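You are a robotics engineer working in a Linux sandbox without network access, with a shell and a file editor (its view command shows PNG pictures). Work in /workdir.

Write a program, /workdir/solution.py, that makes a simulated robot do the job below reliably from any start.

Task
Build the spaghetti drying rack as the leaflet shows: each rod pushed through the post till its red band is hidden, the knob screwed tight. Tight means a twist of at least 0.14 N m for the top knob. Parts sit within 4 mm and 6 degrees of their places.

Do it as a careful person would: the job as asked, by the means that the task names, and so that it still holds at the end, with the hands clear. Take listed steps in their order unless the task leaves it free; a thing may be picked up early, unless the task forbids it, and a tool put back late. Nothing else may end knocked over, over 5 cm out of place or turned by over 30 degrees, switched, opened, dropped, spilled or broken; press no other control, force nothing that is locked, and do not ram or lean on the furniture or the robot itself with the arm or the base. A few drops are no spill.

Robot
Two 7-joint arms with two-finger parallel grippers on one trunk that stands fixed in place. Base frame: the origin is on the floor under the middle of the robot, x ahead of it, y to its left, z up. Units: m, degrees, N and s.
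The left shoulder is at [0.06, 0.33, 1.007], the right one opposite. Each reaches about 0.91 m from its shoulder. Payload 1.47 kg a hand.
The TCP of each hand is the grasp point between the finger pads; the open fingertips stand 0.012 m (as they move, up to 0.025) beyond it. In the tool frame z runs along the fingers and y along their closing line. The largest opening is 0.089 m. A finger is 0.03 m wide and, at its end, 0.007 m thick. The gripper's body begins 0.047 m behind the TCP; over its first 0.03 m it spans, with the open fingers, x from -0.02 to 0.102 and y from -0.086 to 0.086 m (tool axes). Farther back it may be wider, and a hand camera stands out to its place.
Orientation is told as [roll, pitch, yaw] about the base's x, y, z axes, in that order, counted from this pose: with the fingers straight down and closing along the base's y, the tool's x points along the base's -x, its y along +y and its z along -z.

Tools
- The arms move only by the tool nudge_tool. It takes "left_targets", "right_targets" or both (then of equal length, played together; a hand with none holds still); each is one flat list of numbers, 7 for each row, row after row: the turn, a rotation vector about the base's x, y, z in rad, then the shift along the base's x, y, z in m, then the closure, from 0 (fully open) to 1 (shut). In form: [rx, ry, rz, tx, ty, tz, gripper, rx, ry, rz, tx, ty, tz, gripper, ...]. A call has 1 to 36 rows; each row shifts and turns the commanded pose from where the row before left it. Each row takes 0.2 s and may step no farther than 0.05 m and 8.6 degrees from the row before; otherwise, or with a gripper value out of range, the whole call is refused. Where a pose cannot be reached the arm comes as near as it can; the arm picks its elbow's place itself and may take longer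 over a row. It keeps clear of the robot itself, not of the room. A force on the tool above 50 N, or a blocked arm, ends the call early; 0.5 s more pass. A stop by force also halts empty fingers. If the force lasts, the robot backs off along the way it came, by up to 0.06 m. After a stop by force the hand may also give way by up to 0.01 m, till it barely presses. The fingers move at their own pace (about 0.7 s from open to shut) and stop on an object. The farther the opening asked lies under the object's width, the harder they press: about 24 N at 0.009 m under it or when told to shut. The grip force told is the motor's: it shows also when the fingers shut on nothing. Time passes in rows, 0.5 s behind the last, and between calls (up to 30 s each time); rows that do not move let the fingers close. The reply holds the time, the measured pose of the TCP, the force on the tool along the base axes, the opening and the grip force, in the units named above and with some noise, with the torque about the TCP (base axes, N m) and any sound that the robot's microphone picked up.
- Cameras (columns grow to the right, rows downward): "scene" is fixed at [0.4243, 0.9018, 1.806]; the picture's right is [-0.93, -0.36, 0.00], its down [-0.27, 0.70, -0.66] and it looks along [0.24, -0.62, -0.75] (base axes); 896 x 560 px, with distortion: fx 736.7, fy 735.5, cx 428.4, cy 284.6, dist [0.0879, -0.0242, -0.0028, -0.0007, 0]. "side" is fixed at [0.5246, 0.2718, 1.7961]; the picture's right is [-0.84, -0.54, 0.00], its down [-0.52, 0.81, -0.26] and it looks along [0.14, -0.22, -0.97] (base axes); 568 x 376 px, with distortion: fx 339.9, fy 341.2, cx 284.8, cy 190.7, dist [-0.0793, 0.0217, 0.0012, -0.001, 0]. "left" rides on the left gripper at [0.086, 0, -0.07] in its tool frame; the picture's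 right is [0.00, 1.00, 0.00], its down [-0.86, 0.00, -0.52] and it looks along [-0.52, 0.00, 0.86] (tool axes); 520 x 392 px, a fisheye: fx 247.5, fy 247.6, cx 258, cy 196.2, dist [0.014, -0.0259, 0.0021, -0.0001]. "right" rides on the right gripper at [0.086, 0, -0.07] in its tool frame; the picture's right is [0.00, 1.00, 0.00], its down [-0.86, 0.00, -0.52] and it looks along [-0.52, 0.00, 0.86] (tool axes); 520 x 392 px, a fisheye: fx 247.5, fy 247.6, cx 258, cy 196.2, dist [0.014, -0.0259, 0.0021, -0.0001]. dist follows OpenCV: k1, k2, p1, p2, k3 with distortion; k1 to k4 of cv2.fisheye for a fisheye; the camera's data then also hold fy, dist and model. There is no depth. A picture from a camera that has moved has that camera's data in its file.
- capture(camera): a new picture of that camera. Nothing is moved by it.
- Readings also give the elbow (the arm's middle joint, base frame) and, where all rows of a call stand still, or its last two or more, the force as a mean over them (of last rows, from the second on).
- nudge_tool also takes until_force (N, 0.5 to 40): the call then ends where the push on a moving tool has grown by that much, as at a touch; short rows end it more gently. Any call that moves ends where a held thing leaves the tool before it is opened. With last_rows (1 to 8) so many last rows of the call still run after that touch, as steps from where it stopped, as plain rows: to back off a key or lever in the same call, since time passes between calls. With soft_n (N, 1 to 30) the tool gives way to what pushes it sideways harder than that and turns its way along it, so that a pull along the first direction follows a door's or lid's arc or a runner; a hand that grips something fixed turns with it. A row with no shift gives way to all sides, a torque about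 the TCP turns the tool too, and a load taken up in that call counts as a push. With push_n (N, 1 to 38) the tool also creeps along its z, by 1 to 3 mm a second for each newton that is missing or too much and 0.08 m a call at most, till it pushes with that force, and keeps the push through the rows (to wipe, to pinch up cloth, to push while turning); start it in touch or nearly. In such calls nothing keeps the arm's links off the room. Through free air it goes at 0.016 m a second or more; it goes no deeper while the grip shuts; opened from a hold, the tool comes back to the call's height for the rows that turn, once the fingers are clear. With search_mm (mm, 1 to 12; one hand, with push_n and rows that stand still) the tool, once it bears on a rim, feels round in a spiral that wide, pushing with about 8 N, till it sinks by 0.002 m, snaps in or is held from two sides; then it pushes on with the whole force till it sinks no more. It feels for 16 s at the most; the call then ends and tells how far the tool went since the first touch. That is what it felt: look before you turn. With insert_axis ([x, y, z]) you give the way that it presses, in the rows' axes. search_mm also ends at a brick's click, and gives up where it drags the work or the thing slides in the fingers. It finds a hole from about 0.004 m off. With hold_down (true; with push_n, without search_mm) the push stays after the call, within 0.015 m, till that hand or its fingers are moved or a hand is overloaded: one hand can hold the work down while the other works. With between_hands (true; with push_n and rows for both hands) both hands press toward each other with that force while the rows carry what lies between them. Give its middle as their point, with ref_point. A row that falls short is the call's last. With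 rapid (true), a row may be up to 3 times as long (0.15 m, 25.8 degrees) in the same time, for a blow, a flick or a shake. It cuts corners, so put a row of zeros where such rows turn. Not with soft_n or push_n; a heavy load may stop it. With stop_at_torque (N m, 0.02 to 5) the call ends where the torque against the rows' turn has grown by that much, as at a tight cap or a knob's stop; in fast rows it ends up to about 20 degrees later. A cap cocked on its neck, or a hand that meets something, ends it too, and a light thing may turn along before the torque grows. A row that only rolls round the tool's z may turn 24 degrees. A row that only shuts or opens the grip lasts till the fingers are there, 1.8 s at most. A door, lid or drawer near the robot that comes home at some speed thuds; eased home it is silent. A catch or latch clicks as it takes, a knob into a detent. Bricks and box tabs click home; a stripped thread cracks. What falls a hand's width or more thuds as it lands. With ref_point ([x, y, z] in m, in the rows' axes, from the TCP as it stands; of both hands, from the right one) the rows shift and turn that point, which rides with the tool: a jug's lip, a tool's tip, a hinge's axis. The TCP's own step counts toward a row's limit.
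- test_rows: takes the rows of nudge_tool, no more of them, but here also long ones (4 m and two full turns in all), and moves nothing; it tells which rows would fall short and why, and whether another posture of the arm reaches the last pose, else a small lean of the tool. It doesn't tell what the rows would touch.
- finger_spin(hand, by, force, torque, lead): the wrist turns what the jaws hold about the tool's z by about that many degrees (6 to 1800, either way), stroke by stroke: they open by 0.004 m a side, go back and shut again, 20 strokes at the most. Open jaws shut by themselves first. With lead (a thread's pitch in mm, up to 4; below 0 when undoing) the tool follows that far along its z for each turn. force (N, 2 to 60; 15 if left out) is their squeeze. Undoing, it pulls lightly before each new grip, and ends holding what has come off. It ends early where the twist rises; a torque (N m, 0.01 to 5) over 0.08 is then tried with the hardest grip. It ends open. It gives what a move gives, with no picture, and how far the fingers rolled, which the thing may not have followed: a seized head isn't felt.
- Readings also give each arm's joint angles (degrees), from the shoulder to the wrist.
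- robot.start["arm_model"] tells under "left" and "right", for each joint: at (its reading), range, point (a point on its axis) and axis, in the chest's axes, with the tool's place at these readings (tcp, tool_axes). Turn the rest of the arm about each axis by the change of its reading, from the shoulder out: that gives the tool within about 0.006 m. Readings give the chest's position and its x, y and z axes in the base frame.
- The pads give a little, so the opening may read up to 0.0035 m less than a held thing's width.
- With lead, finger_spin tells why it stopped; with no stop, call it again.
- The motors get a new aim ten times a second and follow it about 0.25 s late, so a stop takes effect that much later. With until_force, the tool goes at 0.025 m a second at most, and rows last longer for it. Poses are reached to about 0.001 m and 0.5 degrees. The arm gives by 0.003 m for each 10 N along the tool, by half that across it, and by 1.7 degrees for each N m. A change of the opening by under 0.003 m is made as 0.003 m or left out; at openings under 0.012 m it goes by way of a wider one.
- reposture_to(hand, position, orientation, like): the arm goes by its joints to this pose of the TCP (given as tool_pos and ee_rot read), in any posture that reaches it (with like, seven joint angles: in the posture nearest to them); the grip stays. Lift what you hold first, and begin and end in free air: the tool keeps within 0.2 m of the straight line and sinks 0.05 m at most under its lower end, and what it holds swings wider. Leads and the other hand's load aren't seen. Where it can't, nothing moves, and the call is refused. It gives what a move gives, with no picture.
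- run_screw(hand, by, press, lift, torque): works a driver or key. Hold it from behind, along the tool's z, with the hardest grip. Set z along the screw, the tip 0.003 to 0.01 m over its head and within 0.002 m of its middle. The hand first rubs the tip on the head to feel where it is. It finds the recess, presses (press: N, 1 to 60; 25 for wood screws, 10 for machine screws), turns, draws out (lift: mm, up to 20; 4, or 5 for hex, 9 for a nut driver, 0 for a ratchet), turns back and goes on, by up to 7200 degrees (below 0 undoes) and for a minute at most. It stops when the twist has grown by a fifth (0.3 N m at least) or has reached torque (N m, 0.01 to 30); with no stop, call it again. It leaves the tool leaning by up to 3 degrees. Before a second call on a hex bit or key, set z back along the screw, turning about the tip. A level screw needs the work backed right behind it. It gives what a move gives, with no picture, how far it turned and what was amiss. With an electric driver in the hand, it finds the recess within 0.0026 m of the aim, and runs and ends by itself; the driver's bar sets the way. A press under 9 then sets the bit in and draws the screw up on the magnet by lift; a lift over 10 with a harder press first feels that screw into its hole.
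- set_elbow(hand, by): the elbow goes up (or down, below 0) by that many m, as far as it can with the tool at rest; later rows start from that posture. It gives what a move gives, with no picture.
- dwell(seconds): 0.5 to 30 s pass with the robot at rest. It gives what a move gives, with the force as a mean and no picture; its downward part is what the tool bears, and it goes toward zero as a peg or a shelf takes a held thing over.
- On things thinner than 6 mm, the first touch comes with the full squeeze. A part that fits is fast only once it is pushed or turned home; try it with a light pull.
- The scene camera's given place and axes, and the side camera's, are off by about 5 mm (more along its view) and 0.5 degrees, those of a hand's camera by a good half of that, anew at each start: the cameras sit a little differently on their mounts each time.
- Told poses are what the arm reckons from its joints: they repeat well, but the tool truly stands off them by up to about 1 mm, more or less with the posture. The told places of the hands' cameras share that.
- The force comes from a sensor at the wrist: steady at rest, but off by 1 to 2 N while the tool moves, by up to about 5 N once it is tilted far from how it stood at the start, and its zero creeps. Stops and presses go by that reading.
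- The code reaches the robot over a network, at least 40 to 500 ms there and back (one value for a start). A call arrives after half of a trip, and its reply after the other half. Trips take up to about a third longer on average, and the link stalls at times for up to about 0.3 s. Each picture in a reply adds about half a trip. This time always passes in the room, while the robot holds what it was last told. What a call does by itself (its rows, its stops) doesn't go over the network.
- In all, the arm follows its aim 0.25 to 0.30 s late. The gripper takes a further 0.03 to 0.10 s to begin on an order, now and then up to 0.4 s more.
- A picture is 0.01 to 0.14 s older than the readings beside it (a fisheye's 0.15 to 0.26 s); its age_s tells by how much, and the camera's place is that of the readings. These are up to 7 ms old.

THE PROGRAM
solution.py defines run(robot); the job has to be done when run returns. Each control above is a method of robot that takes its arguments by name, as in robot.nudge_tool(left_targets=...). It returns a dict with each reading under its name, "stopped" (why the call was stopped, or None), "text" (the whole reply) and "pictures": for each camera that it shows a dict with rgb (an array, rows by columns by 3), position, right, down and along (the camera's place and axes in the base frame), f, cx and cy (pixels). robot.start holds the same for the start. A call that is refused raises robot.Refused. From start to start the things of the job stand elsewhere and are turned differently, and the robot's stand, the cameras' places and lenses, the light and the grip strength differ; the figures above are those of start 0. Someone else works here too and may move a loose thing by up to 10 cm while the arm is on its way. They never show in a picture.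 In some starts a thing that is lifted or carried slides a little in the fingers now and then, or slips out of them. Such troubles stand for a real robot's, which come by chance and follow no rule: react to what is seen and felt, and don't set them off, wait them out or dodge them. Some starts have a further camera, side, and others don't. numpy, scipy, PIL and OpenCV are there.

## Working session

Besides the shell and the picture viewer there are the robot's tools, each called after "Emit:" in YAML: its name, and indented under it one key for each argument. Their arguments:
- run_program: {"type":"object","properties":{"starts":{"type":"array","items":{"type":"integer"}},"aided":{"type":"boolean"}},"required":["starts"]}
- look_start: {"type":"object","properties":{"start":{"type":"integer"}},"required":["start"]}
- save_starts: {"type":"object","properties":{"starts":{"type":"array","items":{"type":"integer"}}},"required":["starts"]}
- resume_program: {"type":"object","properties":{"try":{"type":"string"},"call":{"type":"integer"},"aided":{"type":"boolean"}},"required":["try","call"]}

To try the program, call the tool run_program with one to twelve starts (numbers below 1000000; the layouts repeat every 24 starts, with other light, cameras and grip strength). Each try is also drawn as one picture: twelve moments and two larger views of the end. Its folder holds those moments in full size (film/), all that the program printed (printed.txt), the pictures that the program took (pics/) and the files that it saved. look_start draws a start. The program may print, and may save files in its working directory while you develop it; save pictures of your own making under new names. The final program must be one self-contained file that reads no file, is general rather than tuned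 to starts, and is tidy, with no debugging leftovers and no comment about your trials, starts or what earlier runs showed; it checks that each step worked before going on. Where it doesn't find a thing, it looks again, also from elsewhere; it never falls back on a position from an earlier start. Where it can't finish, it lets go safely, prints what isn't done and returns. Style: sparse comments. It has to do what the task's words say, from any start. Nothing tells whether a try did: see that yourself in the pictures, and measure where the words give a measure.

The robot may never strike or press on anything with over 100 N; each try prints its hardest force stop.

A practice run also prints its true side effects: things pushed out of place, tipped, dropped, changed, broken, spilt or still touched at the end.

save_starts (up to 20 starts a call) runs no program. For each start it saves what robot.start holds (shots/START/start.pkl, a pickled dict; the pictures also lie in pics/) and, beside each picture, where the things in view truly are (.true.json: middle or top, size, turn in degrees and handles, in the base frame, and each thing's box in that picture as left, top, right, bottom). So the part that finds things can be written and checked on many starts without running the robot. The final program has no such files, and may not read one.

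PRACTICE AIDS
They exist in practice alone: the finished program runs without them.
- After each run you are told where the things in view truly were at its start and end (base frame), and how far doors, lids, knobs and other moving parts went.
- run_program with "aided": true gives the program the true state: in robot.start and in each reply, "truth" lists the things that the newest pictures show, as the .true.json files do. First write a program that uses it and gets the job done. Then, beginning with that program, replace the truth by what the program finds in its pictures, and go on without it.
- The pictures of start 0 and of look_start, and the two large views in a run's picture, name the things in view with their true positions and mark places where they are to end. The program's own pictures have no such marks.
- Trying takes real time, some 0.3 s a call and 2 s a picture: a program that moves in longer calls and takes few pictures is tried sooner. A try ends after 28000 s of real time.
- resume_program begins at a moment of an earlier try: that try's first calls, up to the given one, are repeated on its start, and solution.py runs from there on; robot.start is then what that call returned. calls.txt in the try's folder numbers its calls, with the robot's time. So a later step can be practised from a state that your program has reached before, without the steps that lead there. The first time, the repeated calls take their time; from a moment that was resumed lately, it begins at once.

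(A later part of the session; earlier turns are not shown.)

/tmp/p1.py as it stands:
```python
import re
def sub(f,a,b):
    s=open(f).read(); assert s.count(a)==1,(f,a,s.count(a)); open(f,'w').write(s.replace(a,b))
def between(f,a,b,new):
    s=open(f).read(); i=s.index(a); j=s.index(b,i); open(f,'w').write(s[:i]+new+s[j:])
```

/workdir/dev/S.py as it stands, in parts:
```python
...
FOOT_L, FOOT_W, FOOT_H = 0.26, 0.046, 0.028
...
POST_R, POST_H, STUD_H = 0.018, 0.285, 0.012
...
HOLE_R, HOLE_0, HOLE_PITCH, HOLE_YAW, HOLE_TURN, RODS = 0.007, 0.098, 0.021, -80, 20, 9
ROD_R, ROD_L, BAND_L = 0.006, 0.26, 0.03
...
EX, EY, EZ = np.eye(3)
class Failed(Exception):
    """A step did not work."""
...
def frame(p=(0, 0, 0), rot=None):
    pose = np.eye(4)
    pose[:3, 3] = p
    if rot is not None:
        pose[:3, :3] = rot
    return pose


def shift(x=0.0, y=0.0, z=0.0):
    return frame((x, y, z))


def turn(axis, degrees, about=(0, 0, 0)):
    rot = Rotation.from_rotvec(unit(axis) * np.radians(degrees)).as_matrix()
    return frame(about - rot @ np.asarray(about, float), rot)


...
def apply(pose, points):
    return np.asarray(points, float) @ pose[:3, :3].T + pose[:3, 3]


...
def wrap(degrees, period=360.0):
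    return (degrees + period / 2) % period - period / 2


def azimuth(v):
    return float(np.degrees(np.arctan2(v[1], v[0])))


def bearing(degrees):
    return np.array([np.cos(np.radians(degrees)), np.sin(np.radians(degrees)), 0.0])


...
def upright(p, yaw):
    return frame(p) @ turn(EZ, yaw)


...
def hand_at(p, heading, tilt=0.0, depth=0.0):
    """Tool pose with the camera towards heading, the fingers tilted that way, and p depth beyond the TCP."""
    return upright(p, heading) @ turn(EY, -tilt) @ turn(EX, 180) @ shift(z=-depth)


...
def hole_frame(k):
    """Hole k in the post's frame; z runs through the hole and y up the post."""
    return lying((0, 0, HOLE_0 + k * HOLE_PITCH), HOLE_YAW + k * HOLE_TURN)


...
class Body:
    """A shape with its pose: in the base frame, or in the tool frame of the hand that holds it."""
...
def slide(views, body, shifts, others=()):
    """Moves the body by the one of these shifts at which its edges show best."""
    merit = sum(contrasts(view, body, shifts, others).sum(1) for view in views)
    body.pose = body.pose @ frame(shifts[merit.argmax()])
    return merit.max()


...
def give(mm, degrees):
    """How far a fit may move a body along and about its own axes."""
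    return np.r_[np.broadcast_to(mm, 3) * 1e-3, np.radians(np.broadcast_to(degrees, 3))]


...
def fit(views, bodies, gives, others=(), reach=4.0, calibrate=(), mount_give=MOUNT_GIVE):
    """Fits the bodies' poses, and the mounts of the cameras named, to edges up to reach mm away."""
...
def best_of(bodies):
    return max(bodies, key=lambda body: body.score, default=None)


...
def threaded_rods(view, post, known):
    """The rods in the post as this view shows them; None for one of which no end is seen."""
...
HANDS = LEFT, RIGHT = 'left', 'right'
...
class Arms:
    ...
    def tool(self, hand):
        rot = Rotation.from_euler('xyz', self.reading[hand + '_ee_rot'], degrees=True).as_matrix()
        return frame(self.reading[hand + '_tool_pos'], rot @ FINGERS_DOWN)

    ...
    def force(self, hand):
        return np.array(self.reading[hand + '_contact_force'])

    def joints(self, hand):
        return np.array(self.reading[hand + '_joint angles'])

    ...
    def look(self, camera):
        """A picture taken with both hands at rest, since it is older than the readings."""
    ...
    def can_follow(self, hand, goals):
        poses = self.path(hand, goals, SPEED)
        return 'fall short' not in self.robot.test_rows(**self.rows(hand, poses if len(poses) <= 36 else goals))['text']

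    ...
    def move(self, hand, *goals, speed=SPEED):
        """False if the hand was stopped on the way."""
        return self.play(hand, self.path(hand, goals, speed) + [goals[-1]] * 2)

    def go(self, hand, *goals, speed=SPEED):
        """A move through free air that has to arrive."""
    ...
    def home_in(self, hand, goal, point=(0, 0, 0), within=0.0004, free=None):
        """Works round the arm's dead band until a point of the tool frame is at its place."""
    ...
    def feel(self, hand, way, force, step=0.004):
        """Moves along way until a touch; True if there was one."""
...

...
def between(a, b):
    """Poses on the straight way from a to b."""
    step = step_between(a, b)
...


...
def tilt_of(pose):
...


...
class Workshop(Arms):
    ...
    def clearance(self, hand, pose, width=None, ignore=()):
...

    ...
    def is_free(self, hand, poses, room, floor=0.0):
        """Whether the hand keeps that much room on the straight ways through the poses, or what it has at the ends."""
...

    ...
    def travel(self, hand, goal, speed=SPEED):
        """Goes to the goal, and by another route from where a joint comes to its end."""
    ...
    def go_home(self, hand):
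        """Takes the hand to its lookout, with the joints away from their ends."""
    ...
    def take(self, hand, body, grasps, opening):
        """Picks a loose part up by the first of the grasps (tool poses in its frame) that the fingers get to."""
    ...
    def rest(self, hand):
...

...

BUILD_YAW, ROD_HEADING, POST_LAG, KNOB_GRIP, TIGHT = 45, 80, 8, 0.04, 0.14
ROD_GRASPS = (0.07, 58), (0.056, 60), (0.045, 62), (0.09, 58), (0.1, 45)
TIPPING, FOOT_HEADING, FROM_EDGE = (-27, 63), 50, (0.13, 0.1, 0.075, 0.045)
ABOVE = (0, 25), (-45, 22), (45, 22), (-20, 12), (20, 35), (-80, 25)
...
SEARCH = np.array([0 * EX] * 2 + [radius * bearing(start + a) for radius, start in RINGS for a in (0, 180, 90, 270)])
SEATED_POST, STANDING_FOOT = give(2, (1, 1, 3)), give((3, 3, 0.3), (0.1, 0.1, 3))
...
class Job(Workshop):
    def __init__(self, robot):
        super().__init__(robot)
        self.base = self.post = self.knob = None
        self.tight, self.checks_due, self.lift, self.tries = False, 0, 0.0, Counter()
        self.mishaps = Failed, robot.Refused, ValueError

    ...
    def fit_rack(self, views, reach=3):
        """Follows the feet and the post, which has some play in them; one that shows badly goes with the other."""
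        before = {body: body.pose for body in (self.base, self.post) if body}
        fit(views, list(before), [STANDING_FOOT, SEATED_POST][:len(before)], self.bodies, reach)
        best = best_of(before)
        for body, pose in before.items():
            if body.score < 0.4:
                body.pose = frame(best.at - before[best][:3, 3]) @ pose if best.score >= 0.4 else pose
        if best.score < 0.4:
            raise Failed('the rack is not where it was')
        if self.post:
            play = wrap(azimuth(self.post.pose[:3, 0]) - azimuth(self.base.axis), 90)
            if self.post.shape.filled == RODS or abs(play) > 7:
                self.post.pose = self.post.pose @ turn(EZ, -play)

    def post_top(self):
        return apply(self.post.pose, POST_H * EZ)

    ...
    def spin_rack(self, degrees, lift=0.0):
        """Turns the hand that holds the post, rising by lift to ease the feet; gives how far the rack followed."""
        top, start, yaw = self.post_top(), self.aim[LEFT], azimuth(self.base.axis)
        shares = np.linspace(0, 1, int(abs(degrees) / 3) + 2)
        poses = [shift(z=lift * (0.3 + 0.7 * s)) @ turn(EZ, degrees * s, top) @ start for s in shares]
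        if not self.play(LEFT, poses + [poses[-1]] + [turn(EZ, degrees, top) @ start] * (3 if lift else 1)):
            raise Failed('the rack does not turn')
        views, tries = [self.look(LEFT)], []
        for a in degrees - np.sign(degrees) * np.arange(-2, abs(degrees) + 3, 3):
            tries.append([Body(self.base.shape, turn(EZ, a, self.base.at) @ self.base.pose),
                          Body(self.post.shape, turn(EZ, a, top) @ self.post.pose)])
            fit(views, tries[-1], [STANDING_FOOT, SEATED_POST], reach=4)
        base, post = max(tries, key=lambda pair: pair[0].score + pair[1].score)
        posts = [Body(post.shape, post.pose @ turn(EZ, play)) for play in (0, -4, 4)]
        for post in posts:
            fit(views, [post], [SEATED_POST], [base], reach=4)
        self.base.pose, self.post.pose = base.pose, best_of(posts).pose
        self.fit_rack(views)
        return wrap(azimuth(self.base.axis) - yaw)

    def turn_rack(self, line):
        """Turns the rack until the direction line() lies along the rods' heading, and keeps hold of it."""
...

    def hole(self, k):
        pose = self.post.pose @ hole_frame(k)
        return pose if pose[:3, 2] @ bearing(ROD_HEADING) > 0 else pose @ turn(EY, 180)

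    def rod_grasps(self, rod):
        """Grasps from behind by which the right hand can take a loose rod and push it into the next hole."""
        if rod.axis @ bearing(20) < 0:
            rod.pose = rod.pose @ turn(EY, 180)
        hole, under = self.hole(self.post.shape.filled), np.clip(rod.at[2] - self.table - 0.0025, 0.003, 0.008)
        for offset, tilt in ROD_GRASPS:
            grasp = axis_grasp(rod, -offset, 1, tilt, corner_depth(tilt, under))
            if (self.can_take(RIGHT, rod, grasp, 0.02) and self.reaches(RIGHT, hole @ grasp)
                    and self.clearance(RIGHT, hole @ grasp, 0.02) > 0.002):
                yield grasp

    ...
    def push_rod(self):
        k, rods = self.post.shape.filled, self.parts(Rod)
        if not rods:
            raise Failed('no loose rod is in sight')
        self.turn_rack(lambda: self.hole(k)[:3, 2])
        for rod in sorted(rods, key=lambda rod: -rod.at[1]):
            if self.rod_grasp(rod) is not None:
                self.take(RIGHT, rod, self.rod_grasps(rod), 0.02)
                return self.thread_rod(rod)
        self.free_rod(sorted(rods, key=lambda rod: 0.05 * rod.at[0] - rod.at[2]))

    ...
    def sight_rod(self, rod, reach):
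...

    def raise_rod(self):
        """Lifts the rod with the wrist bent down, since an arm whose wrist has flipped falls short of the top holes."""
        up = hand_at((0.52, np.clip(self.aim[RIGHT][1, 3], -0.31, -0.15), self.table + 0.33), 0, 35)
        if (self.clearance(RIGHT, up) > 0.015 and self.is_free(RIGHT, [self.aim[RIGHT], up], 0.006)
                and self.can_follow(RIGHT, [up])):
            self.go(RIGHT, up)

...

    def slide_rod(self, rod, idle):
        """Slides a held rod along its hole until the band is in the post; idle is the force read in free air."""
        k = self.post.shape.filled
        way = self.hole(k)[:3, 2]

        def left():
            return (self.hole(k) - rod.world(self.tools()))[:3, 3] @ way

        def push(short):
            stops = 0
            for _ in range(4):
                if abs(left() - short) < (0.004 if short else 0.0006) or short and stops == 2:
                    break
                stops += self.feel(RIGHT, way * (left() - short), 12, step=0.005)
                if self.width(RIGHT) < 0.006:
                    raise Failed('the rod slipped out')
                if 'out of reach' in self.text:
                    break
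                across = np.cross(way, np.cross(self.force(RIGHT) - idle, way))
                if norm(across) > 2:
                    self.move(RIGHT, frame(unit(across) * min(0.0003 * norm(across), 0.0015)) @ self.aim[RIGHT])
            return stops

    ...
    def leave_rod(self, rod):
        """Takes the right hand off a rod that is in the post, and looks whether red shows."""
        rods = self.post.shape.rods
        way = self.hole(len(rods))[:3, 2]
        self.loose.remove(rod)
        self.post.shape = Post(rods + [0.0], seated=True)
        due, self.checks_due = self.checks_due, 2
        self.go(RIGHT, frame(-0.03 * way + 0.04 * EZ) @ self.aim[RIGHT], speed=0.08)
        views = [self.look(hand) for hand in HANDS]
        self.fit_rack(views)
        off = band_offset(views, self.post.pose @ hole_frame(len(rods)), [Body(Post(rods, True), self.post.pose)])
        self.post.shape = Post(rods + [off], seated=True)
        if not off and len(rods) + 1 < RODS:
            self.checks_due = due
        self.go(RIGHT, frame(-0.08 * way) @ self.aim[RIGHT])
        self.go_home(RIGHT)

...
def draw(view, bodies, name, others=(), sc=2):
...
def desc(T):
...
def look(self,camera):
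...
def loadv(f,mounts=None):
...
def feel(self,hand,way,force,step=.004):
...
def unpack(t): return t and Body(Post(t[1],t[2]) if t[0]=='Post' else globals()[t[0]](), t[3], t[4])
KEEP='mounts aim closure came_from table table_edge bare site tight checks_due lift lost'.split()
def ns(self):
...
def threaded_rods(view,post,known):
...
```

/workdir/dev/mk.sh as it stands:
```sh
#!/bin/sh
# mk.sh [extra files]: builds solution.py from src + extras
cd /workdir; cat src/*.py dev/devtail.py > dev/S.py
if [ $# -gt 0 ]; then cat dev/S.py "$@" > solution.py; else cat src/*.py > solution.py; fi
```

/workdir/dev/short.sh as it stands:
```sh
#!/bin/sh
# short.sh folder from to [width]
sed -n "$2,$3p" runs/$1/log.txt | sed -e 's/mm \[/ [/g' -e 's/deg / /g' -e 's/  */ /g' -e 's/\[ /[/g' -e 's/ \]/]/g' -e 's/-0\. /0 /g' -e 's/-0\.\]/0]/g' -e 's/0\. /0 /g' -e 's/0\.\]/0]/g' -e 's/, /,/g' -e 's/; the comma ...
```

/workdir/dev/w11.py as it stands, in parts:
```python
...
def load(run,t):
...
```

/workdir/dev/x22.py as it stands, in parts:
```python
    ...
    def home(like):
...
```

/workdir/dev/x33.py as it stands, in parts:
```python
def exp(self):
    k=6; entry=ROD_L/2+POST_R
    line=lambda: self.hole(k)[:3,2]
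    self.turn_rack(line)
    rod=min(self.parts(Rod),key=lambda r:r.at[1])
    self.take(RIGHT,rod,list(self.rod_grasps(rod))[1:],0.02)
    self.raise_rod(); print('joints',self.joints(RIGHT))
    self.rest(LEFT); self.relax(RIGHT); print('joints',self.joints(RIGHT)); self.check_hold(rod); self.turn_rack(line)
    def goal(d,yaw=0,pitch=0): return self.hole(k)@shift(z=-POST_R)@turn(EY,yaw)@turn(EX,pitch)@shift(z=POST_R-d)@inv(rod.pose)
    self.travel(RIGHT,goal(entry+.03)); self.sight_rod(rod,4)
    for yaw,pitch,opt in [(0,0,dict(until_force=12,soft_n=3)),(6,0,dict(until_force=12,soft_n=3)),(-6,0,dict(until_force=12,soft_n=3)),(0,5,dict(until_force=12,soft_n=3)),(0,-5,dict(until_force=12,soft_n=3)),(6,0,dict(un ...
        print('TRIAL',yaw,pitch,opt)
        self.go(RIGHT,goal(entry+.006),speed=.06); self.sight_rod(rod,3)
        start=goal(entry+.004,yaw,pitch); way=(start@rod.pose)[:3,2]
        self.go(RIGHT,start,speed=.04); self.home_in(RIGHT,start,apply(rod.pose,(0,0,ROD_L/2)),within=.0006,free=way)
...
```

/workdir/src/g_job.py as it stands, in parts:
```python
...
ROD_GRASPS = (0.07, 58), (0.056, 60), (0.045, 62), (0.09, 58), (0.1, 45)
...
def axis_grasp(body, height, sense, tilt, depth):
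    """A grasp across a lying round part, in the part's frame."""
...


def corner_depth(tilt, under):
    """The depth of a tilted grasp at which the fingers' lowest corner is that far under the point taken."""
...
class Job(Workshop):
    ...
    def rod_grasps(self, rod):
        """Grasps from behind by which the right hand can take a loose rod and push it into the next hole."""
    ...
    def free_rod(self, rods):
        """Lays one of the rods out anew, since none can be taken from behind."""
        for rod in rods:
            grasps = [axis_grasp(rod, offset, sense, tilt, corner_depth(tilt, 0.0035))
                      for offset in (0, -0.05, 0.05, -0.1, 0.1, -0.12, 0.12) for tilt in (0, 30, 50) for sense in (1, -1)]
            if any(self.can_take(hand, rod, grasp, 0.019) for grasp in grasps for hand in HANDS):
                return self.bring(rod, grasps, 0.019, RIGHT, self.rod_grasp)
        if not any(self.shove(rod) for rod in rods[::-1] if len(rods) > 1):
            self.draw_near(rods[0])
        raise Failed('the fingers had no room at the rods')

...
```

```bash
cd /workdir; python3 - <<'E'
exec(open('/tmp/p1.py').read())
sub('dev/x33.py',"""    self.take(RIGHT,rod,list(self.rod_grasps(rod))[1:],0.02)
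""","""    if rod.axis @ bearing(20) < 0: rod.pose = rod.pose @ turn(EY, 180)
    self.take(RIGHT,rod,[axis_grasp(rod,-o,1,t,corner_depth(t,.008)) for o,t in ROD_GRASPS[1:]],0.02)
""")
sub('src/g_job.py',"""            grasps = [axis_grasp(rod, offset, sense, tilt, corner_depth(tilt, 0.0035))
                      for offset in (0, -0.05, 0.05, -0.1, 0.1, -0.12, 0.12) for tilt in (0, 30, 50) for sense in (1, -1)]
""","""            grasps = [axis_grasp(rod, offset, sense, tilt, corner_depth(tilt, 0.0035))
                      for offset, tilt, sense in product((0, -0.05, 0.05, -0.1, 0.1, -0.12, 0.12), (0, 30, 50), (1, -1))]
""")
E
awk 'length>120' src/*.py; sh dev/mk.sh dev/x33.py
```

```text
                      for offset, tilt, sense in product((0, -0.05, 0.05, -0.1, 0.1, -0.12, 0.12), (0, 30, 50), (1, -1))]
```

Emit:
run_program:
  starts: [202,145]
  aided: true

```text
start 202: the program ran to its end; ended at 339 s after 235 calls; force stops 0; side effects: drier rod on the floor; picture: runs/040_start202/film.png
truly, at the start (base frame, m): lower foot middle [0.732, 0.002, 0.754], turned -90.0 degrees; upper foot middle [0.732, 0.225, 0.762], turned 0.0 degrees; rack post middle [0.701, 0.321, 0.766], turned -90.0 degrees; drying rod middle [0.638, -0.217, 0.766], turned 11.0 degrees; drying rod middle [0.644, -0.245, 0.766], turned 11.0 degrees; drying rod middle [0.649, -0.274, 0.766], turned 11.0 degrees; drying rod middle [0.655, -0.302, 0.766], turned 11.0 degrees; drying rod middle [0.661, -0.332, 0.766], turned 11.0 degrees; drying rod middle [0.667, -0.359, 0.766], turned 11.0 degrees; drying rod middle [0.672, -0.387, 0.766], turned 11.0 degrees; drying rod middle [0.678, -0.417, 0.766], turned 11.0 degrees; drying rod middle [0.684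, -0.444, 0.766], turned 11.0 degrees; top knob middle [0.567, 0.27, 0.766], turned -83.0 degrees; post board middle [0.7, 0.27, 0.751], turned -90.0 degrees; rod board middle [0.661, -0.331, 0.753], turned -79.0 degrees
truly, at the end (base frame, m): lower foot middle [0.589, 0.036, 0.754], turned -140.0 degrees; upper foot middle [0.59, 0.036, 0.754], turned -50.0 degrees; rack post middle [0.59, 0.036, 0.903], turned -141.0 degrees; drying rod middle [0.638, -0.217, 0.766], turned 11.0 degrees; drying rod middle [0.644, -0.245, 0.766], turned 11.0 degrees; drying rod middle [0.649, -0.274, 0.766], turned 11.0 degrees; drying rod middle [0.655, -0.303, 0.766], turned 11.0 degrees; drying rod middle [0.661, -0.331, 0.766], turned 12.0 degrees; drying rod middle [0.667, -0.359, 0.766], turned 11.0 degrees; drying rod middle [0.672, -0.388, 0.766], turned 11.0 degrees; drying rod middle [0.678, -0.417, 0.766], turned 11.0 degrees; drying rod middle [0.003, -0.336, 0.006], turned 143.0 degrees; top knob middle [0.567, 0.27, 0.766], turned -83.0 degrees; rod board middle [0.661, -0.331, 0.753], turned -79.0 degrees; post board middle [0.7, 0.27, 0.751], turned -90.0 degrees
The rack is built and the knob is tight.

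start 145: the program ran to its end; ended at 557 s after 353 calls; force stops 0; side effects: none; picture: runs/040_start145/film.png
truly, at the start (base frame, m): lower foot middle [0.726, 0.092, 0.754], turned -91.0 degrees; upper foot middle [0.761, 0.287, 0.762], turned -11.0 degrees; rack post middle [0.701, 0.421, 0.766], turned -90.0 degrees; drying rod middle [0.72, -0.084, 0.766], turned -3.0 degrees; drying rod middle [0.719, -0.113, 0.766], turned -3.0 degrees; drying rod middle [0.717, -0.142, 0.766], turned -3.0 degrees; drying rod middle [0.716, -0.171, 0.766], turned -3.0 degrees; drying rod middle [0.715, -0.201, 0.766], turned -3.0 degrees; drying rod middle [0.713, -0.229, 0.766], turned -3.0 degrees; drying rod middle [0.712, -0.258, 0.766], turned -3.0 degrees; drying rod middle [0.711, -0.288, 0.766], turned -3.0 degrees; drying rod middle [0.709, -0.316, 0.766], turned -3.0 degrees; top knob middle [0.551, 0.281, 0.766], turned 70.0 degrees; rod board middle [0.715, -0.201, 0.753], turned -93.0 degrees; post board middle [0.7, 0.37, 0.751], turned -90.0 degrees
truly, at the end (base frame, m): lower foot middle [0.596, 0.117, 0.754], turned -144.0 degrees; upper foot middle [0.596, 0.117, 0.754], turned -54.0 degrees; rack post middle [0.596, 0.117, 0.903], turned -145.0 degrees; drying rod middle [0.72, -0.083, 0.766], turned -3.0 degrees; drying rod middle [0.719, -0.112, 0.766], turned -3.0 degrees; drying rod middle [0.718, -0.141, 0.766], turned -3.0 degrees; drying rod middle [0.716, -0.17, 0.766], turned -3.0 degrees; drying rod middle [0.715, -0.201, 0.766], turned -3.0 degrees; drying rod middle [0.713, -0.228, 0.766], turned -3.0 degrees; drying rod middle [0.712, -0.257, 0.766], turned -3.0 degrees; drying rod middle [0.711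, -0.288, 0.766], turned -3.0 degrees; drying rod middle [0.709, -0.316, 0.766], turned -3.0 degrees; top knob middle [0.621, 0.508, 0.758], turned 70.0 degrees; post board middle [0.7, 0.37, 0.751], turned -90.0 degrees; rod board middle [0.715, -0.2, 0.753], turned -93.0 degrees
The rack is built and the knob is tight.
```

```bash
cd /workdir; for s in 202 145; do n=$(grep -n "STEP rod 1" runs/040_start$s/log.txt | head -1 | cut -d: -f1); sed -n "$n,\$p" runs/040_start$s/log.txt | grep -E "TRIAL|push |joints|repose|Trouble|call|Error|true post|steadied|\['" | sed -e 's/mm \[/ [/g' -e 's/deg / /g' -e 's/  */ /g' -e 's/\[ /[/g' -e 's/ \]/]/g' | cut -c1-210; done
```

```text
STEP rod 1 256.1 call 106
 [call 126 nudge_tool t288.3] stopped in row 8 (right hand): the held thing left the tool; the commanded pose is now the measured one 
Trouble with rod 1: the right hand did not arrive (stopped in row 8 (right hand): the held thing left the tool; the commanded pose is now the measured one).
 [call 127 nudge_tool t289.3] ['heard: thud']
 repose right True [85, -20, -52, 76, 151, -74, -164] [31, -40, -17, 117, -16, 59, 7]
STEP rod 1 326.4 call 144
STEP rod 1 289.9 call 124
joints [-85.1 -21.9 66.7 107.9 -142.6 -50.3 149.7]
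 repose right False [-136, -27, 90, 49, -131, -92, 160] [-136, -27, 90, 49, -131, -92, 160]
joints [-62.8 -29.3 38. 127.3 -125.7 -50.1 120.4]
TRIAL 0 0 {'until_force': 12, 'soft_n': 3}
 push rod in hole [-1.5 2.3 -39.4] [0.4 0. 0.2] F[-1. 0.1 0.7] M[-0.01 0.15 0.05] left [1.5 5. 0.6] stopped in row 22 (right hand): the force on the tool change
 ["right joints allow a turn about the tool's z of: [100.0, -280.0]", "stopped in row 22 (right hand): the force on the tool changed by as much as was asked; the commanded pose now lies on the row's line, as fa
 true post [(-143.0, 1)] 38.5
 steadied rod in hole [-1.8 4.2 -160.] [1.4 0.3 0.2] F[-0.2 0.8 -0.1] M[0.29 0.1 0.02] left [0.4 -0.1 0.4] None
TRIAL 6 0 {'until_force': 12, 'soft_n': 3}
 push rod in hole [-13.4 -1.6 -126.1] [0.5 5.9 -0.2] F[0.9 -0.4 0.6] M[-0.11 -0.16 -0.02] left [1.5 8.1 0.2] stopped in row 5 (right hand): the force on the tool changed
 ["right joints allow a turn about the tool's z of: [110.0, -270.0]", "stopped in row 5 (right hand): the force on the tool changed by as much as was asked; the commanded pose now lies on the row's line, as far
 true post [(-142.0, 2)] 38.2
 steadied rod in hole [-17. -0.9 -159.7] [0.3 6.1 -0.2] F[0.4 -0.2 0.2] M[-0.06 -0.11 -0.02] left [-0.9 0.9 0.1] None
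TRIAL -6 0 {'until_force': 12, 'soft_n': 3}
 push rod in hole [7.7 -1.8 -117.9] [0.5 -5.7 0.] F[1. -0.2 0.7] M[-0.01 0.01 -0.] left [2.2 6.4 0.1] stopped in row 7 (right hand): the force on the tool changed
 ["right joints allow a turn about the tool's z of: [120.0, -280.0]", "stopped in row 7 (right hand): the force on the tool changed by as much as was asked; the commanded pose now lies on the row's line, as far
 true post [(-144.0, 0)] 38.3
 steadied rod in hole [10.9 -1.1 -160.1] [0.4 -5.7 -0.1] F[0.4 0.1 0.7] M[0.1 -0.14 -0.03] left [0.1 -0.4 0.2] None
TRIAL 0 5 {'until_force': 12, 'soft_n': 3}
 push rod in hole [0.8 -0.7 -25.6] [5.4 0.3 0.3] F[-0. -0.5 -3.1] M[-0.05 0.08 0.03] left [0.5 1.5 -0.1] None
 ["right joints allow a turn about the tool's z of: [100.0, -290.0]"]
 true post [(-144.0, 1)] 37.1
TRIAL 0 -5 {'until_force': 12, 'soft_n': 3}
 push rod in hole [-2.7 -10.3 -127.7] [-4.7 0.1 -0.] F[0.5 -0.2 0.2] M[-0.08 -0.05 -0.01] left [1.8 6. -0.3] stopped in row 5 (right hand): the force on the tool changed
 ["right joints allow a turn about the tool's z of: [120.0, -270.0]", "stopped in row 5 (right hand): the force on the tool changed by as much as was asked; the commanded pose now lies on the row's line, as far
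 true post [(-143.0, 1)] 38.4
 steadied rod in hole [-2. -12.8 -159.6] [-4. 0.4 -0.1] F[0.5 0.2 -0.3] M[0.08 -0.2 -0.03] left [-0.1 0.4 0.1] None
TRIAL 6 0 {'until_force': 6}
 push rod in hole [-11.7 -0.6 -131.4] [0.1 6.2 -0.1] F[0.1 0.9 -0.1] M[0.32 0.03 -0.02] left [1.1 4.4 -0.2] stopped in row 3 (right hand): the force on the tool changed
 ["right joints allow a turn about the tool's z of: [110.0, -270.0]", "stopped in row 3 (right hand): the force on the tool changed by as much as was asked; the commanded pose now lies on the row's line, as far
 true post [(-143.0, 0)] 38.6
 steadied rod in hole [-15.8 0.3 -160.1] [0. 5.8 -0.1] F[-0.1 0.7 0.6] M[0.32 0.06 -0.] left [0.2 0.1 -0.1] None
TRIAL -6 0 {'until_force': 6}
 push rod in hole [11.7 0.2 -127.] [-0.1 -5.9 0.1] F[-0. -0.2 0.4] M[-0.07 -0.05 -0.03] left [1.1 3.5 0.1] stopped in row 4 (right hand): the force on the tool changed
 ["right joints allow a turn about the tool's z of: [120.0, -280.0]", "stopped in row 4 (right hand): the force on the tool changed by as much as was asked; the commanded pose now lies on the row's line, as far
 true post [(-144.0, 0)] 38.0
 steadied rod in hole [16.5 -0.7 -160.2] [0.5 -5.8 0.1] F[0. -0.1 0.2] M[-0.04 -0.03 0.] left [0.3 -0.2 0.2] None
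TRIAL 0 5 {'until_force': 6}
 push rod in hole [-0.8 8.7 -120.2] [5. 0.1 -0.1] F[0.5 0.6 -0.1] M[0.19 -0.05 -0.01] left [1. 3.9 -0.4] stopped in row 6 (right hand): the force on the tool changed
 ["right joints allow a turn about the tool's z of: [110.0, -280.0]", "stopped in row 6 (right hand): the force on the tool changed by as much as was asked; the commanded pose now lies on the row's line, as far
 true post [(-145.0, 0)] 37.2
 steadied rod in hole [-0.6 13.5 -159.5] [4.8 0.1 -0.] F[0.4 0.9 0.2] M[0.38 -0.13 -0.04] left [-0.5 -0.2 -0.4] None
TRIAL 0 -5 {'until_force': 6}
 push rod in hole [-0.5 -9.9 -133.3] [-5.1 0.1 0.] F[0.4 -0.4 0.8] M[-0.14 -0.12 -0.03] left [0.7 2.4 0.2] stopped in row 3 (right hand): the force on the tool changed
 ["right joints allow a turn about the tool's z of: [130.0, -270.0]", "stopped in row 3 (right hand): the force on the tool changed by as much as was asked; the commanded pose now lies on the row's line, as far
 true post [(-144.0, 1)] 36.3
TRIAL 0 0 {'until_force': 6}
 push rod in hole [-0. 0.7 -47.7] [0.1 0.1 -0.2] F[0.4 0.2 -0.9] M[-0.07 0.05 0.02] left [0.7 2.5 -0.4] stopped in row 20 (right hand): the force on the tool change
 ["right joints allow a turn about the tool's z of: [110.0, -280.0]", "stopped in row 20 (right hand): the force on the tool changed by as much as was asked; the commanded pose now lies on the row's line, as fa
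 true post [(-145.0, 0)] 36.5
 steadied rod in hole [0.1 -0.6 -160.4] [0.1 0.2 -0.2] F[-0.1 -0.1 0.1] M[-0.03 0.04 0.01] left [0. -2. -0.1] None
STEP rod 1 526.6 call 274
```

```bash
cd /workdir/dev; cat > w15.py <<'E'
import pickle,glob,numpy as np,collections
C=collections.Counter()
for d in sorted(glob.glob('../runs/02[6-9]_*')+glob.glob('../runs/03[0-2]_*')):
    for f in sorted(glob.glob(d+'/v*.pkl'))[45::4]:
        o=pickle.load(open(f,'rb')); T={t['name']:t for t in o['truth'] or [] if 'centre' in t}
        if 'rack post' in T and 'lower foot' in T and abs(T['rack post']['centre'][2]-.903)<.004 and abs(o['widths']['left']-.0356)<.001:
            C[int((T['rack post']['yaw']-T['lower foot']['yaw']+45)%90-45)]+=1
print(sorted(C.items()))
E
python3 w15.py; cd ..; n=$(grep -n "STEP rod 1" runs/040_start202/log.txt | head -1 | cut -d: -f1); sh dev/short.sh 040_start202 $n $((n+16)) 150; grep -n "left the tool" runs/0[23]*/log.txt | grep "right hand)" | grep call | sed -e 's/runs.//' -e 's/.log.txt//' | awk '{print $1,$5,$9}' | tr '\n' ';'
```

```text
[(-2, 345), (-1, 278), (0, 9), (1, 38), (2, 64)]
STEP rod 1 256.1 call 106
 v32 rack 0.93 [0 -1.2 0.1] [0 0 -0.1] err [2,-1,-1]; 0.88 [-0.3 -0.3 1.] [-0.5 -0.2 -1.] err [1,1,0]; tilt 0.3
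 v33 rack 0.94 [0.1 0.3 0.1] [0 0 0] err [2,0,-1]; 0.87 [-0.4 -0.1 0] [0 0.1 0.1] err [1,1,0]; tilt 0.3
 v34 rack 0.94 [0 0 0.1] [0 0 0] err [1,0,0]; 0.84 [0 -0.1 0.1] [0 0 -0.4] err [1,0,-1]; tilt 0.4
 spin -14 lift 0.0 -> -7; hand 84
 v35 refit rod 0.95 [-0.1 1.7 1.4] [0.4 0 0] err [-1,0,1]
 v36 refit rod 0.96 [-0.4 1.1 -0.5] [0.3 0 0] err [-2,0,2]
 feel right 30 went 30.0 False F[0.6 -0.4 0.2]
 v37 hold rod 0.84 moved [0 0.2 -0.3] [-0.2 -0.5 0.1] err [-2,0,2] w0.012
 [call 126 nudge_tool t288.3] stopped in row 8 (right hand): the held thing left the tool 
Trouble with rod 1: the right hand did not arrive (stopped in row 8 (right hand): the held thing left the tool).
 [call 127 nudge_tool t289.3] ['heard: thud']
 feel left 60 went 60.0 False F[-0.5 -0.2 0]
 v40 rack 0.94 [-0.5 1.8 0.3] [0 0 0] err [1,1,0]; 0.83 [-1. 1.2 -0.6] [0.3 0.4 2.2] err [0,1,0]; tilt 0.1
 repose right True [85,-20,-52,76,151,-74,-164] [31,-40,-17,117,-16,59,7]
 band 0
 v42 survey [('fee',0.94,[1,1,0]),('pos',0.83,[0,1,0]),('kno',0.89,[2,0,1])] rods 8
022_start50:103: t444.9] 5;022_start51:116: t480.4] 8;022_start53:9: t104.6] 6;024_start73:80: t456.8] 9;024_start87:134: t561.7] 6;024_start87:149: t638.6] 6;024_start87:260: t977.5] 5;027_start110:78: t369.4] 4;027_start110:269: t1096.5] 6;027_start117:110: t452.7] 5;027_start117:198: t759.9] 16;027_start117:272: t1045.5] 9;029_start123:108: t526.1] 5;030_start137:233: t1078.2] 5;030_start139:79: t351.0] 5;030_start140:117: t683.5] 5;030_start140:133: t768.1] 6;030_start140:249: t1212.0] 5;033_start144:213: t847.2] 6;033_start148:214: t894.0] 4;033_start148:230: t983.4] 6;033_start148:242: t1084.5] 5;034_start161:163: t803.5] 5;034_start161:258: t1197.7] 5;034_start164:194: t875.5] 6;034_start175:227: t1027.0] 4;038_start202:172: t666.0] 6;038_start202:207: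 t795.6] 6;038_start205:52: t281.5] 6;038_start205:87: t430.4] 6;038_start205:214: t854.3] 4;038_start212:214: t990.7] 6;
```

```bash
cd /workdir; cat > /tmp/e3.py <<'E'
exec(open('/tmp/p1.py').read())
f='src/f_work.py'; g='src/g_job.py'
sub(g,"""                      for offset, tilt, sense in product((0, -0.05, 0.05, -0.1, 0.1, -0.12, 0.12), (0, 30, 50), (1, -1))]
""","""                      for offset, tilt, sense in product(ALONG_ROD, (0, 30, 50), (1, -1))]
""")
sub(g,"""BUILD_YAW, ROD_HEADING, POST_LAG, KNOB_GRIP, TIGHT = 45, 80, 8, 0.04, 0.14
ROD_GRASPS = (0.07, 58), (0.056, 60), (0.045, 62), (0.09, 58), (0.1, 45)
""","""BUILD_YAW, ROD_HEADING, POST_LAG, POST_PLAY, KNOB_GRIP, TIGHT = 45, 80, 8, 1.5, 0.04, 0.14
ROD_GRASPS = (0.07, 58), (0.056, 60), (0.045, 62), (0.09, 58), (0.1, 45)
ALONG_ROD = 0, -0.05, 0.05, -0.1, 0.1, -0.12, 0.12
NEARBY = 0.003 * np.mgrid[-10:11, -10:11, 0:1].reshape(3, -1).T
""")
sub(g,"""        self.tight, self.checks_due, self.lift, self.tries = False, 0, 0.0, Counter()
""","""        self.tight, self.checks_due, self.tries = False, 0, Counter()
        self.lift = self.lead = 0.0
""")
sub(g,"""        best = best_of(before)
        for body""","""        if self.post and self.base.score < 0.6:
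            self.seek_rack(views)
        best = best_of(before)
        for body""")
sub(g,"""    def post_top(self):
""","""    def seek_rack(self, views):
        \"\"\"Looks for the rack beyond the reach of a fit, in case it has been pushed.\"\"\"
        base = Body(self.base.shape, self.base.pose)
        slide(views, base, NEARBY, [self.post])
        post = Body(self.post.shape, upright(base.at + FOOT_H * EZ, azimuth(self.post.pose[:3, 0])))
        fit(views, [base, post], [STANDING_FOOT, SEATED_POST], self.loose, reach=4)
        if base.score > max(0.6, self.base.score + 0.15):
            for body, found in ((self.base, base), (self.post, post)):
                if found.score > body.score:
                    body.pose, body.score = found.pose, found.score

    def post_top(self):
""")
sub(g,"""        self.base.pose, self.post.pose = base.pose, best_of(posts).pose
""","""        self.base.pose, self.post.pose, self.lead = base.pose, best_of(posts).pose, np.sign(degrees) * POST_PLAY
""")
between(g,"    def hole(self, k):","    def rod_grasps(","""    def hole(self, k):
        \"\"\"Hole k, facing away from the right hand: its mouth as seen, its line from the feet, which show it better.\"\"\"
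        pose = self.post.pose @ hole_frame(k)
        pose = pose if pose[:3, 2] @ bearing(ROD_HEADING) > 0 else pose @ turn(EY, 180)
        return pose @ turn(EY, self.lead - self.seen_lead(), -POST_R * EZ)

    def steady_post(self):
        \"\"\"Brings the left hand back to where it held the post, since it gives way when the other one is stopped.\"\"\"
        held, self.aim[LEFT] = self.aim[LEFT], self.tool(LEFT)
        if norm((held - self.aim[LEFT])[:3, 3]) > 0.003:
            self.move(LEFT, held, speed=0.03)
        self.aim[LEFT] = held

""")
sub(g,"""        if self.post:
            play = wrap(azimuth(self.post.pose[:3, 0]) - azimuth(self.base.axis), 90)
            if self.post.shape.filled == RODS or abs(play) > 7:
                self.post.pose = self.post.pose @ turn(EZ, -play)
""","""        if self.post and (self.post.shape.filled == RODS or abs(self.seen_lead()) > 7):
            self.post.pose = self.post.pose @ turn(EZ, -self.seen_lead())

    def seen_lead(self):
        \"\"\"How far the post seems turned in the feet.\"\"\"
        return wrap(azimuth(self.post.pose[:3, 0]) - azimuth(self.base.axis), 90)
""")
sub(g,"""                self.take(RIGHT, rod, self.rod_grasps(rod), 0.02)
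""","""                self.take(RIGHT, rod, self.rod_grasps(rod), 0.02)
                self.steady_post()
""")
between(g,"    def raise_rod(self):","    def slide_rod(","""    def raise_rod(self, onward):
        \"\"\"Lifts the rod with the wrist bent down, since an arm whose wrist has flipped falls short of the top holes.\"\"\"
        side = np.clip(self.aim[RIGHT][1, 3], -0.31, -0.15)
        ups = [hand_at((x, side, self.table + 0.33), 0, tilt) for x, tilt in ((0.58, 45), (0.58, 35), (0.52, 35))]
        for up in ups:
            if (self.clearance(RIGHT, up) > 0.015 and self.is_free(RIGHT, [self.aim[RIGHT], up], 0.006)
                    and self.can_follow(RIGHT, [up] + (onward if up is not ups[-1] else []))):
                return self.go(RIGHT, up)

    def present_rod(self, short_by):
        \"\"\"Takes the held rod to its hole, in a posture from which the arm can push it home.\"\"\"
        k, before = self.post.shape.filled, ROD_L / 2 + POST_R + 0.03
        if k >= RODS - 3:
            self.raise_rod([short_by(before), short_by(0)])
        try:
            self.travel(RIGHT, short_by(before))
            if self.can_follow(RIGHT, [short_by(0.005)]):
                return
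        except Failed:
            if self.stopped:
                raise
        self.rest(LEFT)
        self.go_home(RIGHT)
        self.turn_rack(lambda: self.hole(k)[:3, 2])
        self.travel(RIGHT, short_by(before))

    def thread_rod(self, rod):
        \"\"\"Brings a held rod's tip into the lowest empty hole, and slides it on from there.\"\"\"
        k, entry = self.post.shape.filled, ROD_L / 2 + POST_R

        def short_by(distance, offset=0.0):
            return self.hole(k) @ frame(offset - distance * EZ) @ inv(rod.pose)

        self.present_rod(short_by)
        self.sight_rod(rod, 4)
        for offset in 1.8 * SEARCH[:6]:
            self.go(RIGHT, short_by(entry + 0.006), speed=0.06)
            self.sight_rod(rod, 2)
            way, start = self.hole(k)[:3, 2], short_by(entry + 0.004, offset)
            self.go(RIGHT, start, speed=0.04)
            self.home_in(RIGHT, start, apply(rod.pose, (0, 0, ROD_L / 2)), within=0.0006, free=way)
            idle = self.force(RIGHT)
            self.feel(RIGHT, way * 0.016, 4, step=0.002)
            if (self.tool(RIGHT) - start)[:3, 3] @ way > 0.011 and self.slide_rod(rod, idle):
                return self.leave_rod(rod)
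            self.go(RIGHT, frame(way * ((start - self.tool(RIGHT))[:3, 3] @ way - 0.01)) @ self.tool(RIGHT), speed=0.05)
            self.steady_post()
            self.fit_rack([self.look(hand) for hand in HANDS], reach=5)
        raise Failed('the rod does not go into its hole')

""")
sub(g,"""short and stops == 2:""","""short and stops >= (1 if left() > 0.1 else 2):""")
sub(g,"""        self.go(RIGHT, frame(-0.03 * way + 0.04 * EZ) @ self.aim[RIGHT], speed=0.08)
""","""        self.go(RIGHT, frame(-0.03 * way + 0.04 * EZ) @ self.aim[RIGHT], speed=0.08)
        self.steady_post()
""")
sub('dev/devtail.py',"lift lost'","lift lead lost'")
open('dev/devtail.py','a').write('''_sk=Job.seek_rack; _stp=Job.steady_post; _rr=Job.raise_rod; _sh=Job.shove; _sl=Job.slide_rod
def sk(self,views):
    o=[(b.pose,b.score) for b in (self.base,self.post)]; _sk(self,views)
    if o[0][0] is not self.base.pose: print('    seek',*[f'{s:.2f}->{b.score:.2f} {np.round((b.at-p[:3,3])*1e3,1)}' for b,(p,s) in zip((self.base,self.post),o)])
def stp(self):
    d=(self.tool(LEFT)-self.aim[LEFT])[:3,3]; _stp(self)
    if norm(d)>.003: print('  steady',np.round(d*1e3,1),np.round((self.tool(LEFT)-self.aim[LEFT])[:3,3]*1e3,1))
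def rr(self,o):
    _rr(self,o); print(f'  raise x{self.aim[RIGHT][0,3]:.2f} t{tilt_of(self.aim[RIGHT]):.0f}',self.joints(RIGHT).astype(int).tolist())
def sh(self,rod):
    r=_sh(self,rod); print('  shove',np.round(rod.at,3),r); return r
def sl(self,rod,idle):
    print(f'  lead {self.lead} seen {self.seen_lead():.1f}'); return _sl(self,rod,idle)
Job.seek_rack=sk; Job.steady_post=stp; Job.raise_rod=rr; Job.shove=sh; Job.slide_rod=sl
''')
E
python3 /tmp/e3.py; awk 'length>120' src/*.py; sh dev/mk.sh dev/empty.py; cd dev; cat > w16.py <<'E'
from w11 import *
import S,time as T_
for run,t,groups in [('038_start201',1042,[[141,142,143],[144],[145],[146]]),('038_start211',923,[[142],[143],[144]]),('038_start202',1603,[[221],[222]]),('038_start207',937,[[133],[134],[135]])]:
    J=load(run,t); J.truth=None; print(run)
    for g in groups:
        vs=[loadv(f'../runs/{run}/v{n:03d}.pkl') for n in g]; t0=T_.time()
        try: J.fit_rack(vs,4)
        except Failed as e: print(e)
        if len(g)==1 and J.post.shape.filled==9: vs[0].n=g[0]; S.threaded_rods(vs[0],J.post,J.bodies)
E
python3 w16.py | sed -e 's/  */ /g' | cut -c1-170
```

```text
038_start201
 seek 0.42->0.76 [-0.7 18.1 -0.1] 0.57->0.57 [0. 0. 0.]
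 v0 rack 0.76 [ -0.2 -17.8 -0.2]mm [-0. -0.1 0.3]deg err ?; 0.57 [-0.6 -0.6 -0.5]mm [-0.3 0.1 -0.2]deg err ?; tilt 0.6
 v0 rack 0.82 [0.4 0.2 0. ]mm [-0. -0. 0.2]deg err ?; 0.56 [ 0.1 -0.3 0.1]mm [0.5 0.2 0.2]deg err ?; tilt 1.1
 v144 rods 8.3 7.7 4.7 3.0 2.0 1.5 2.4 3.1 5.8
 v0 rack 0.75 [ 0. 0.5 -0. ]mm [0. 0. 0.1]deg err ?; 0.36 [ 0. 0.5 -0. ]mm [-0. -0. 0.1]deg err ?; tilt 1.0
 v145 rods 6.3 6.4 3.3 2.3 3.2 1.0 2.1 -0.7 6.2
 v0 rack 0.80 [1.1 0.2 0. ]mm [-0. -0. -0.1]deg err ?; 0.30 [1.1 0.2 0. ]mm [ 0. -0. -0.1]deg err ?; tilt 0.8
 v146 rods 5.7 4.2 1.7 0.1 3.2 0.9 2.0 2.9 5.3
038_start211
 v0 rack 0.62 [ 1.5 0.3 -0. ]mm [-0. 0. 0.1]deg err ?; 0.74 [-0.3 0. 0.1]mm [ 0.3 -0.1 0.1]deg err ?; tilt 0.5
 v142 rods -0.8 -0.9 -0.4 0.6 0.5 0.9 -0.1 0.2 2.1
 v0 rack 0.84 [4.9 5.3 0. ]mm [-0. 0. -0.5]deg err ?; 0.83 [-0.3 0. 0.2]mm [ 0.3 -0.1 -0.5]deg err ?; tilt 0.6
 v143 rods -0.1 0.3 0.6 2.0 1.6 1.7 0.4 0.2 1.1
 seek 0.25->0.64 [ 7.4 0.4 -0. ] 0.33->0.33 [0. 0. 0.]
 v0 rack 0.64 [-7.3 -1.6 0. ]mm [-0. 0. 0.2]deg err ?; 0.33 [-7.3 -1.6 0. ]mm [0. 0. 0.2]deg err ?; tilt 0.7
 v144 rods -0.1 -0.7 -1.0 -0.2 -0.0 0.5 -0.5 0.2 2.1
038_start202
 seek 0.34->0.94 [-10.4 -7.6 0. ] 0.82->0.86 [-1.2 -4.8 -0.2]
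 v0 rack 0.94 [-12. -0.8 -0. ]mm [ 0. -0. -0.2]deg err ?; 0.86 [-4.3 -3.8 0.2]mm [-0.8 0.9 -2. ]deg err ?; tilt 0.2
 v0 rack 0.94 [-0.3 -0.1 0. ]mm [ 0. -0. -0.1]deg err ?; 0.83 [-0.9 0.2 0.5]mm [-0. 0.1 0.2]deg err ?; tilt 0.1
038_start207
 v0 rack 0.96 [-0.2 2. -0. ]mm [-0. -0. 0.1]deg err ?; 0.88 [-0.2 0.6 -0.1]mm [0. 0.2 0.1]deg err ?; tilt 0.3
 v133 rods -0.5 -1.2 0.0 -0.4 -0.0 -0.4 -0.2 -0.1 -0.1
 v0 rack 0.99 [-0.1 0.2 -0. ]mm [ 0. -0. 0.1]deg err ?; 0.74 [-0.2 0.5 -0.1]mm [0.1 0. 0.1]deg err ?; tilt 0.2
 v134 rods -0.3 -1.0 0.2 -0.2 0.1 -0.5 -0.4 -0.4 -0.3
 v0 rack 0.99 [ 0.4 -0.5 -0. ]mm [ 0. -0. -0.2]deg err ?; 0.31 [ 0.4 -0.5 -0. ]mm [ 0. -0. -0.2]deg err ?; tilt 0.2
 v135 rods -0.4 -1.0 -0.0 -0.5 0.1 -0.7 -0.2 -0.0 -0.1
```

```bash
cd /workdir/dev; cat > w17.py <<'E'
from w11 import *
run='038_start201'; J=load(run,1042); J.truth=None
vs=[loadv(f'../runs/{run}/v{n:03d}.pkl') for n in (141,142,143,144,145)]
base=Body(J.base.shape,shift(y=.018)@J.base.pose); fit(vs,[base],[give(3,(2,2,3))],[J.post],reach=5); print(desc(base.pose),base.score)
for ty in (-3,0,3):
  post=Body(J.post.shape,upright(base.at+FOOT_H*EZ,azimuth(base.axis))); post.pose=turn(EX,ty,post.at)@post.pose
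  for _ in range(2): fit(vs,[post],[give(2,(2,2,1))],[base],reach=5)
  print(desc(post.pose),post.score,np.round(apply(post.pose,POST_H*EZ)*1e3))
fit(vs,[J.post],[give(2,(2,2,1))],[base],reach=3); print(desc(J.post.pose),J.post.score,np.round(apply(J.post.pose,POST_H*EZ)*1e3))
cv2.imwrite('v/a.png',np.hstack([draw(vs[0],[base,post],None,sc=2)[:600,440:1040],draw(vs[1],[base,post],None,sc=2)[:600,0:600],draw(vs[3],[base,post],None,sc=2)[:600,220:820]]))
E
python3 w17.py
```

```text
p[611.4 145.3 739.3] xaz-177.0 z[ 0.008 -0.012  1.   ] 0.7478037489595952
p[607.8 142.7 769.6] xaz-177.0 z[0.007 0.039 0.999] 0.3969892102482922 [ 610.  154. 1054.]
p[610.6 144.2 771.2] xaz-177.0 z[ 0.002 -0.034  0.999] 0.8330299426765565 [ 611.  135. 1056.]
p[610.6 144.2 771.4] xaz-177.0 z[ 0.002 -0.034  0.999] 0.8336982496199945 [ 611.  135. 1056.]
p[615.4 130.2 770.9] xaz-176.8 z[-0.014  0.015  1.   ] 0.5829584809681311 [ 611.  134. 1056.]
```

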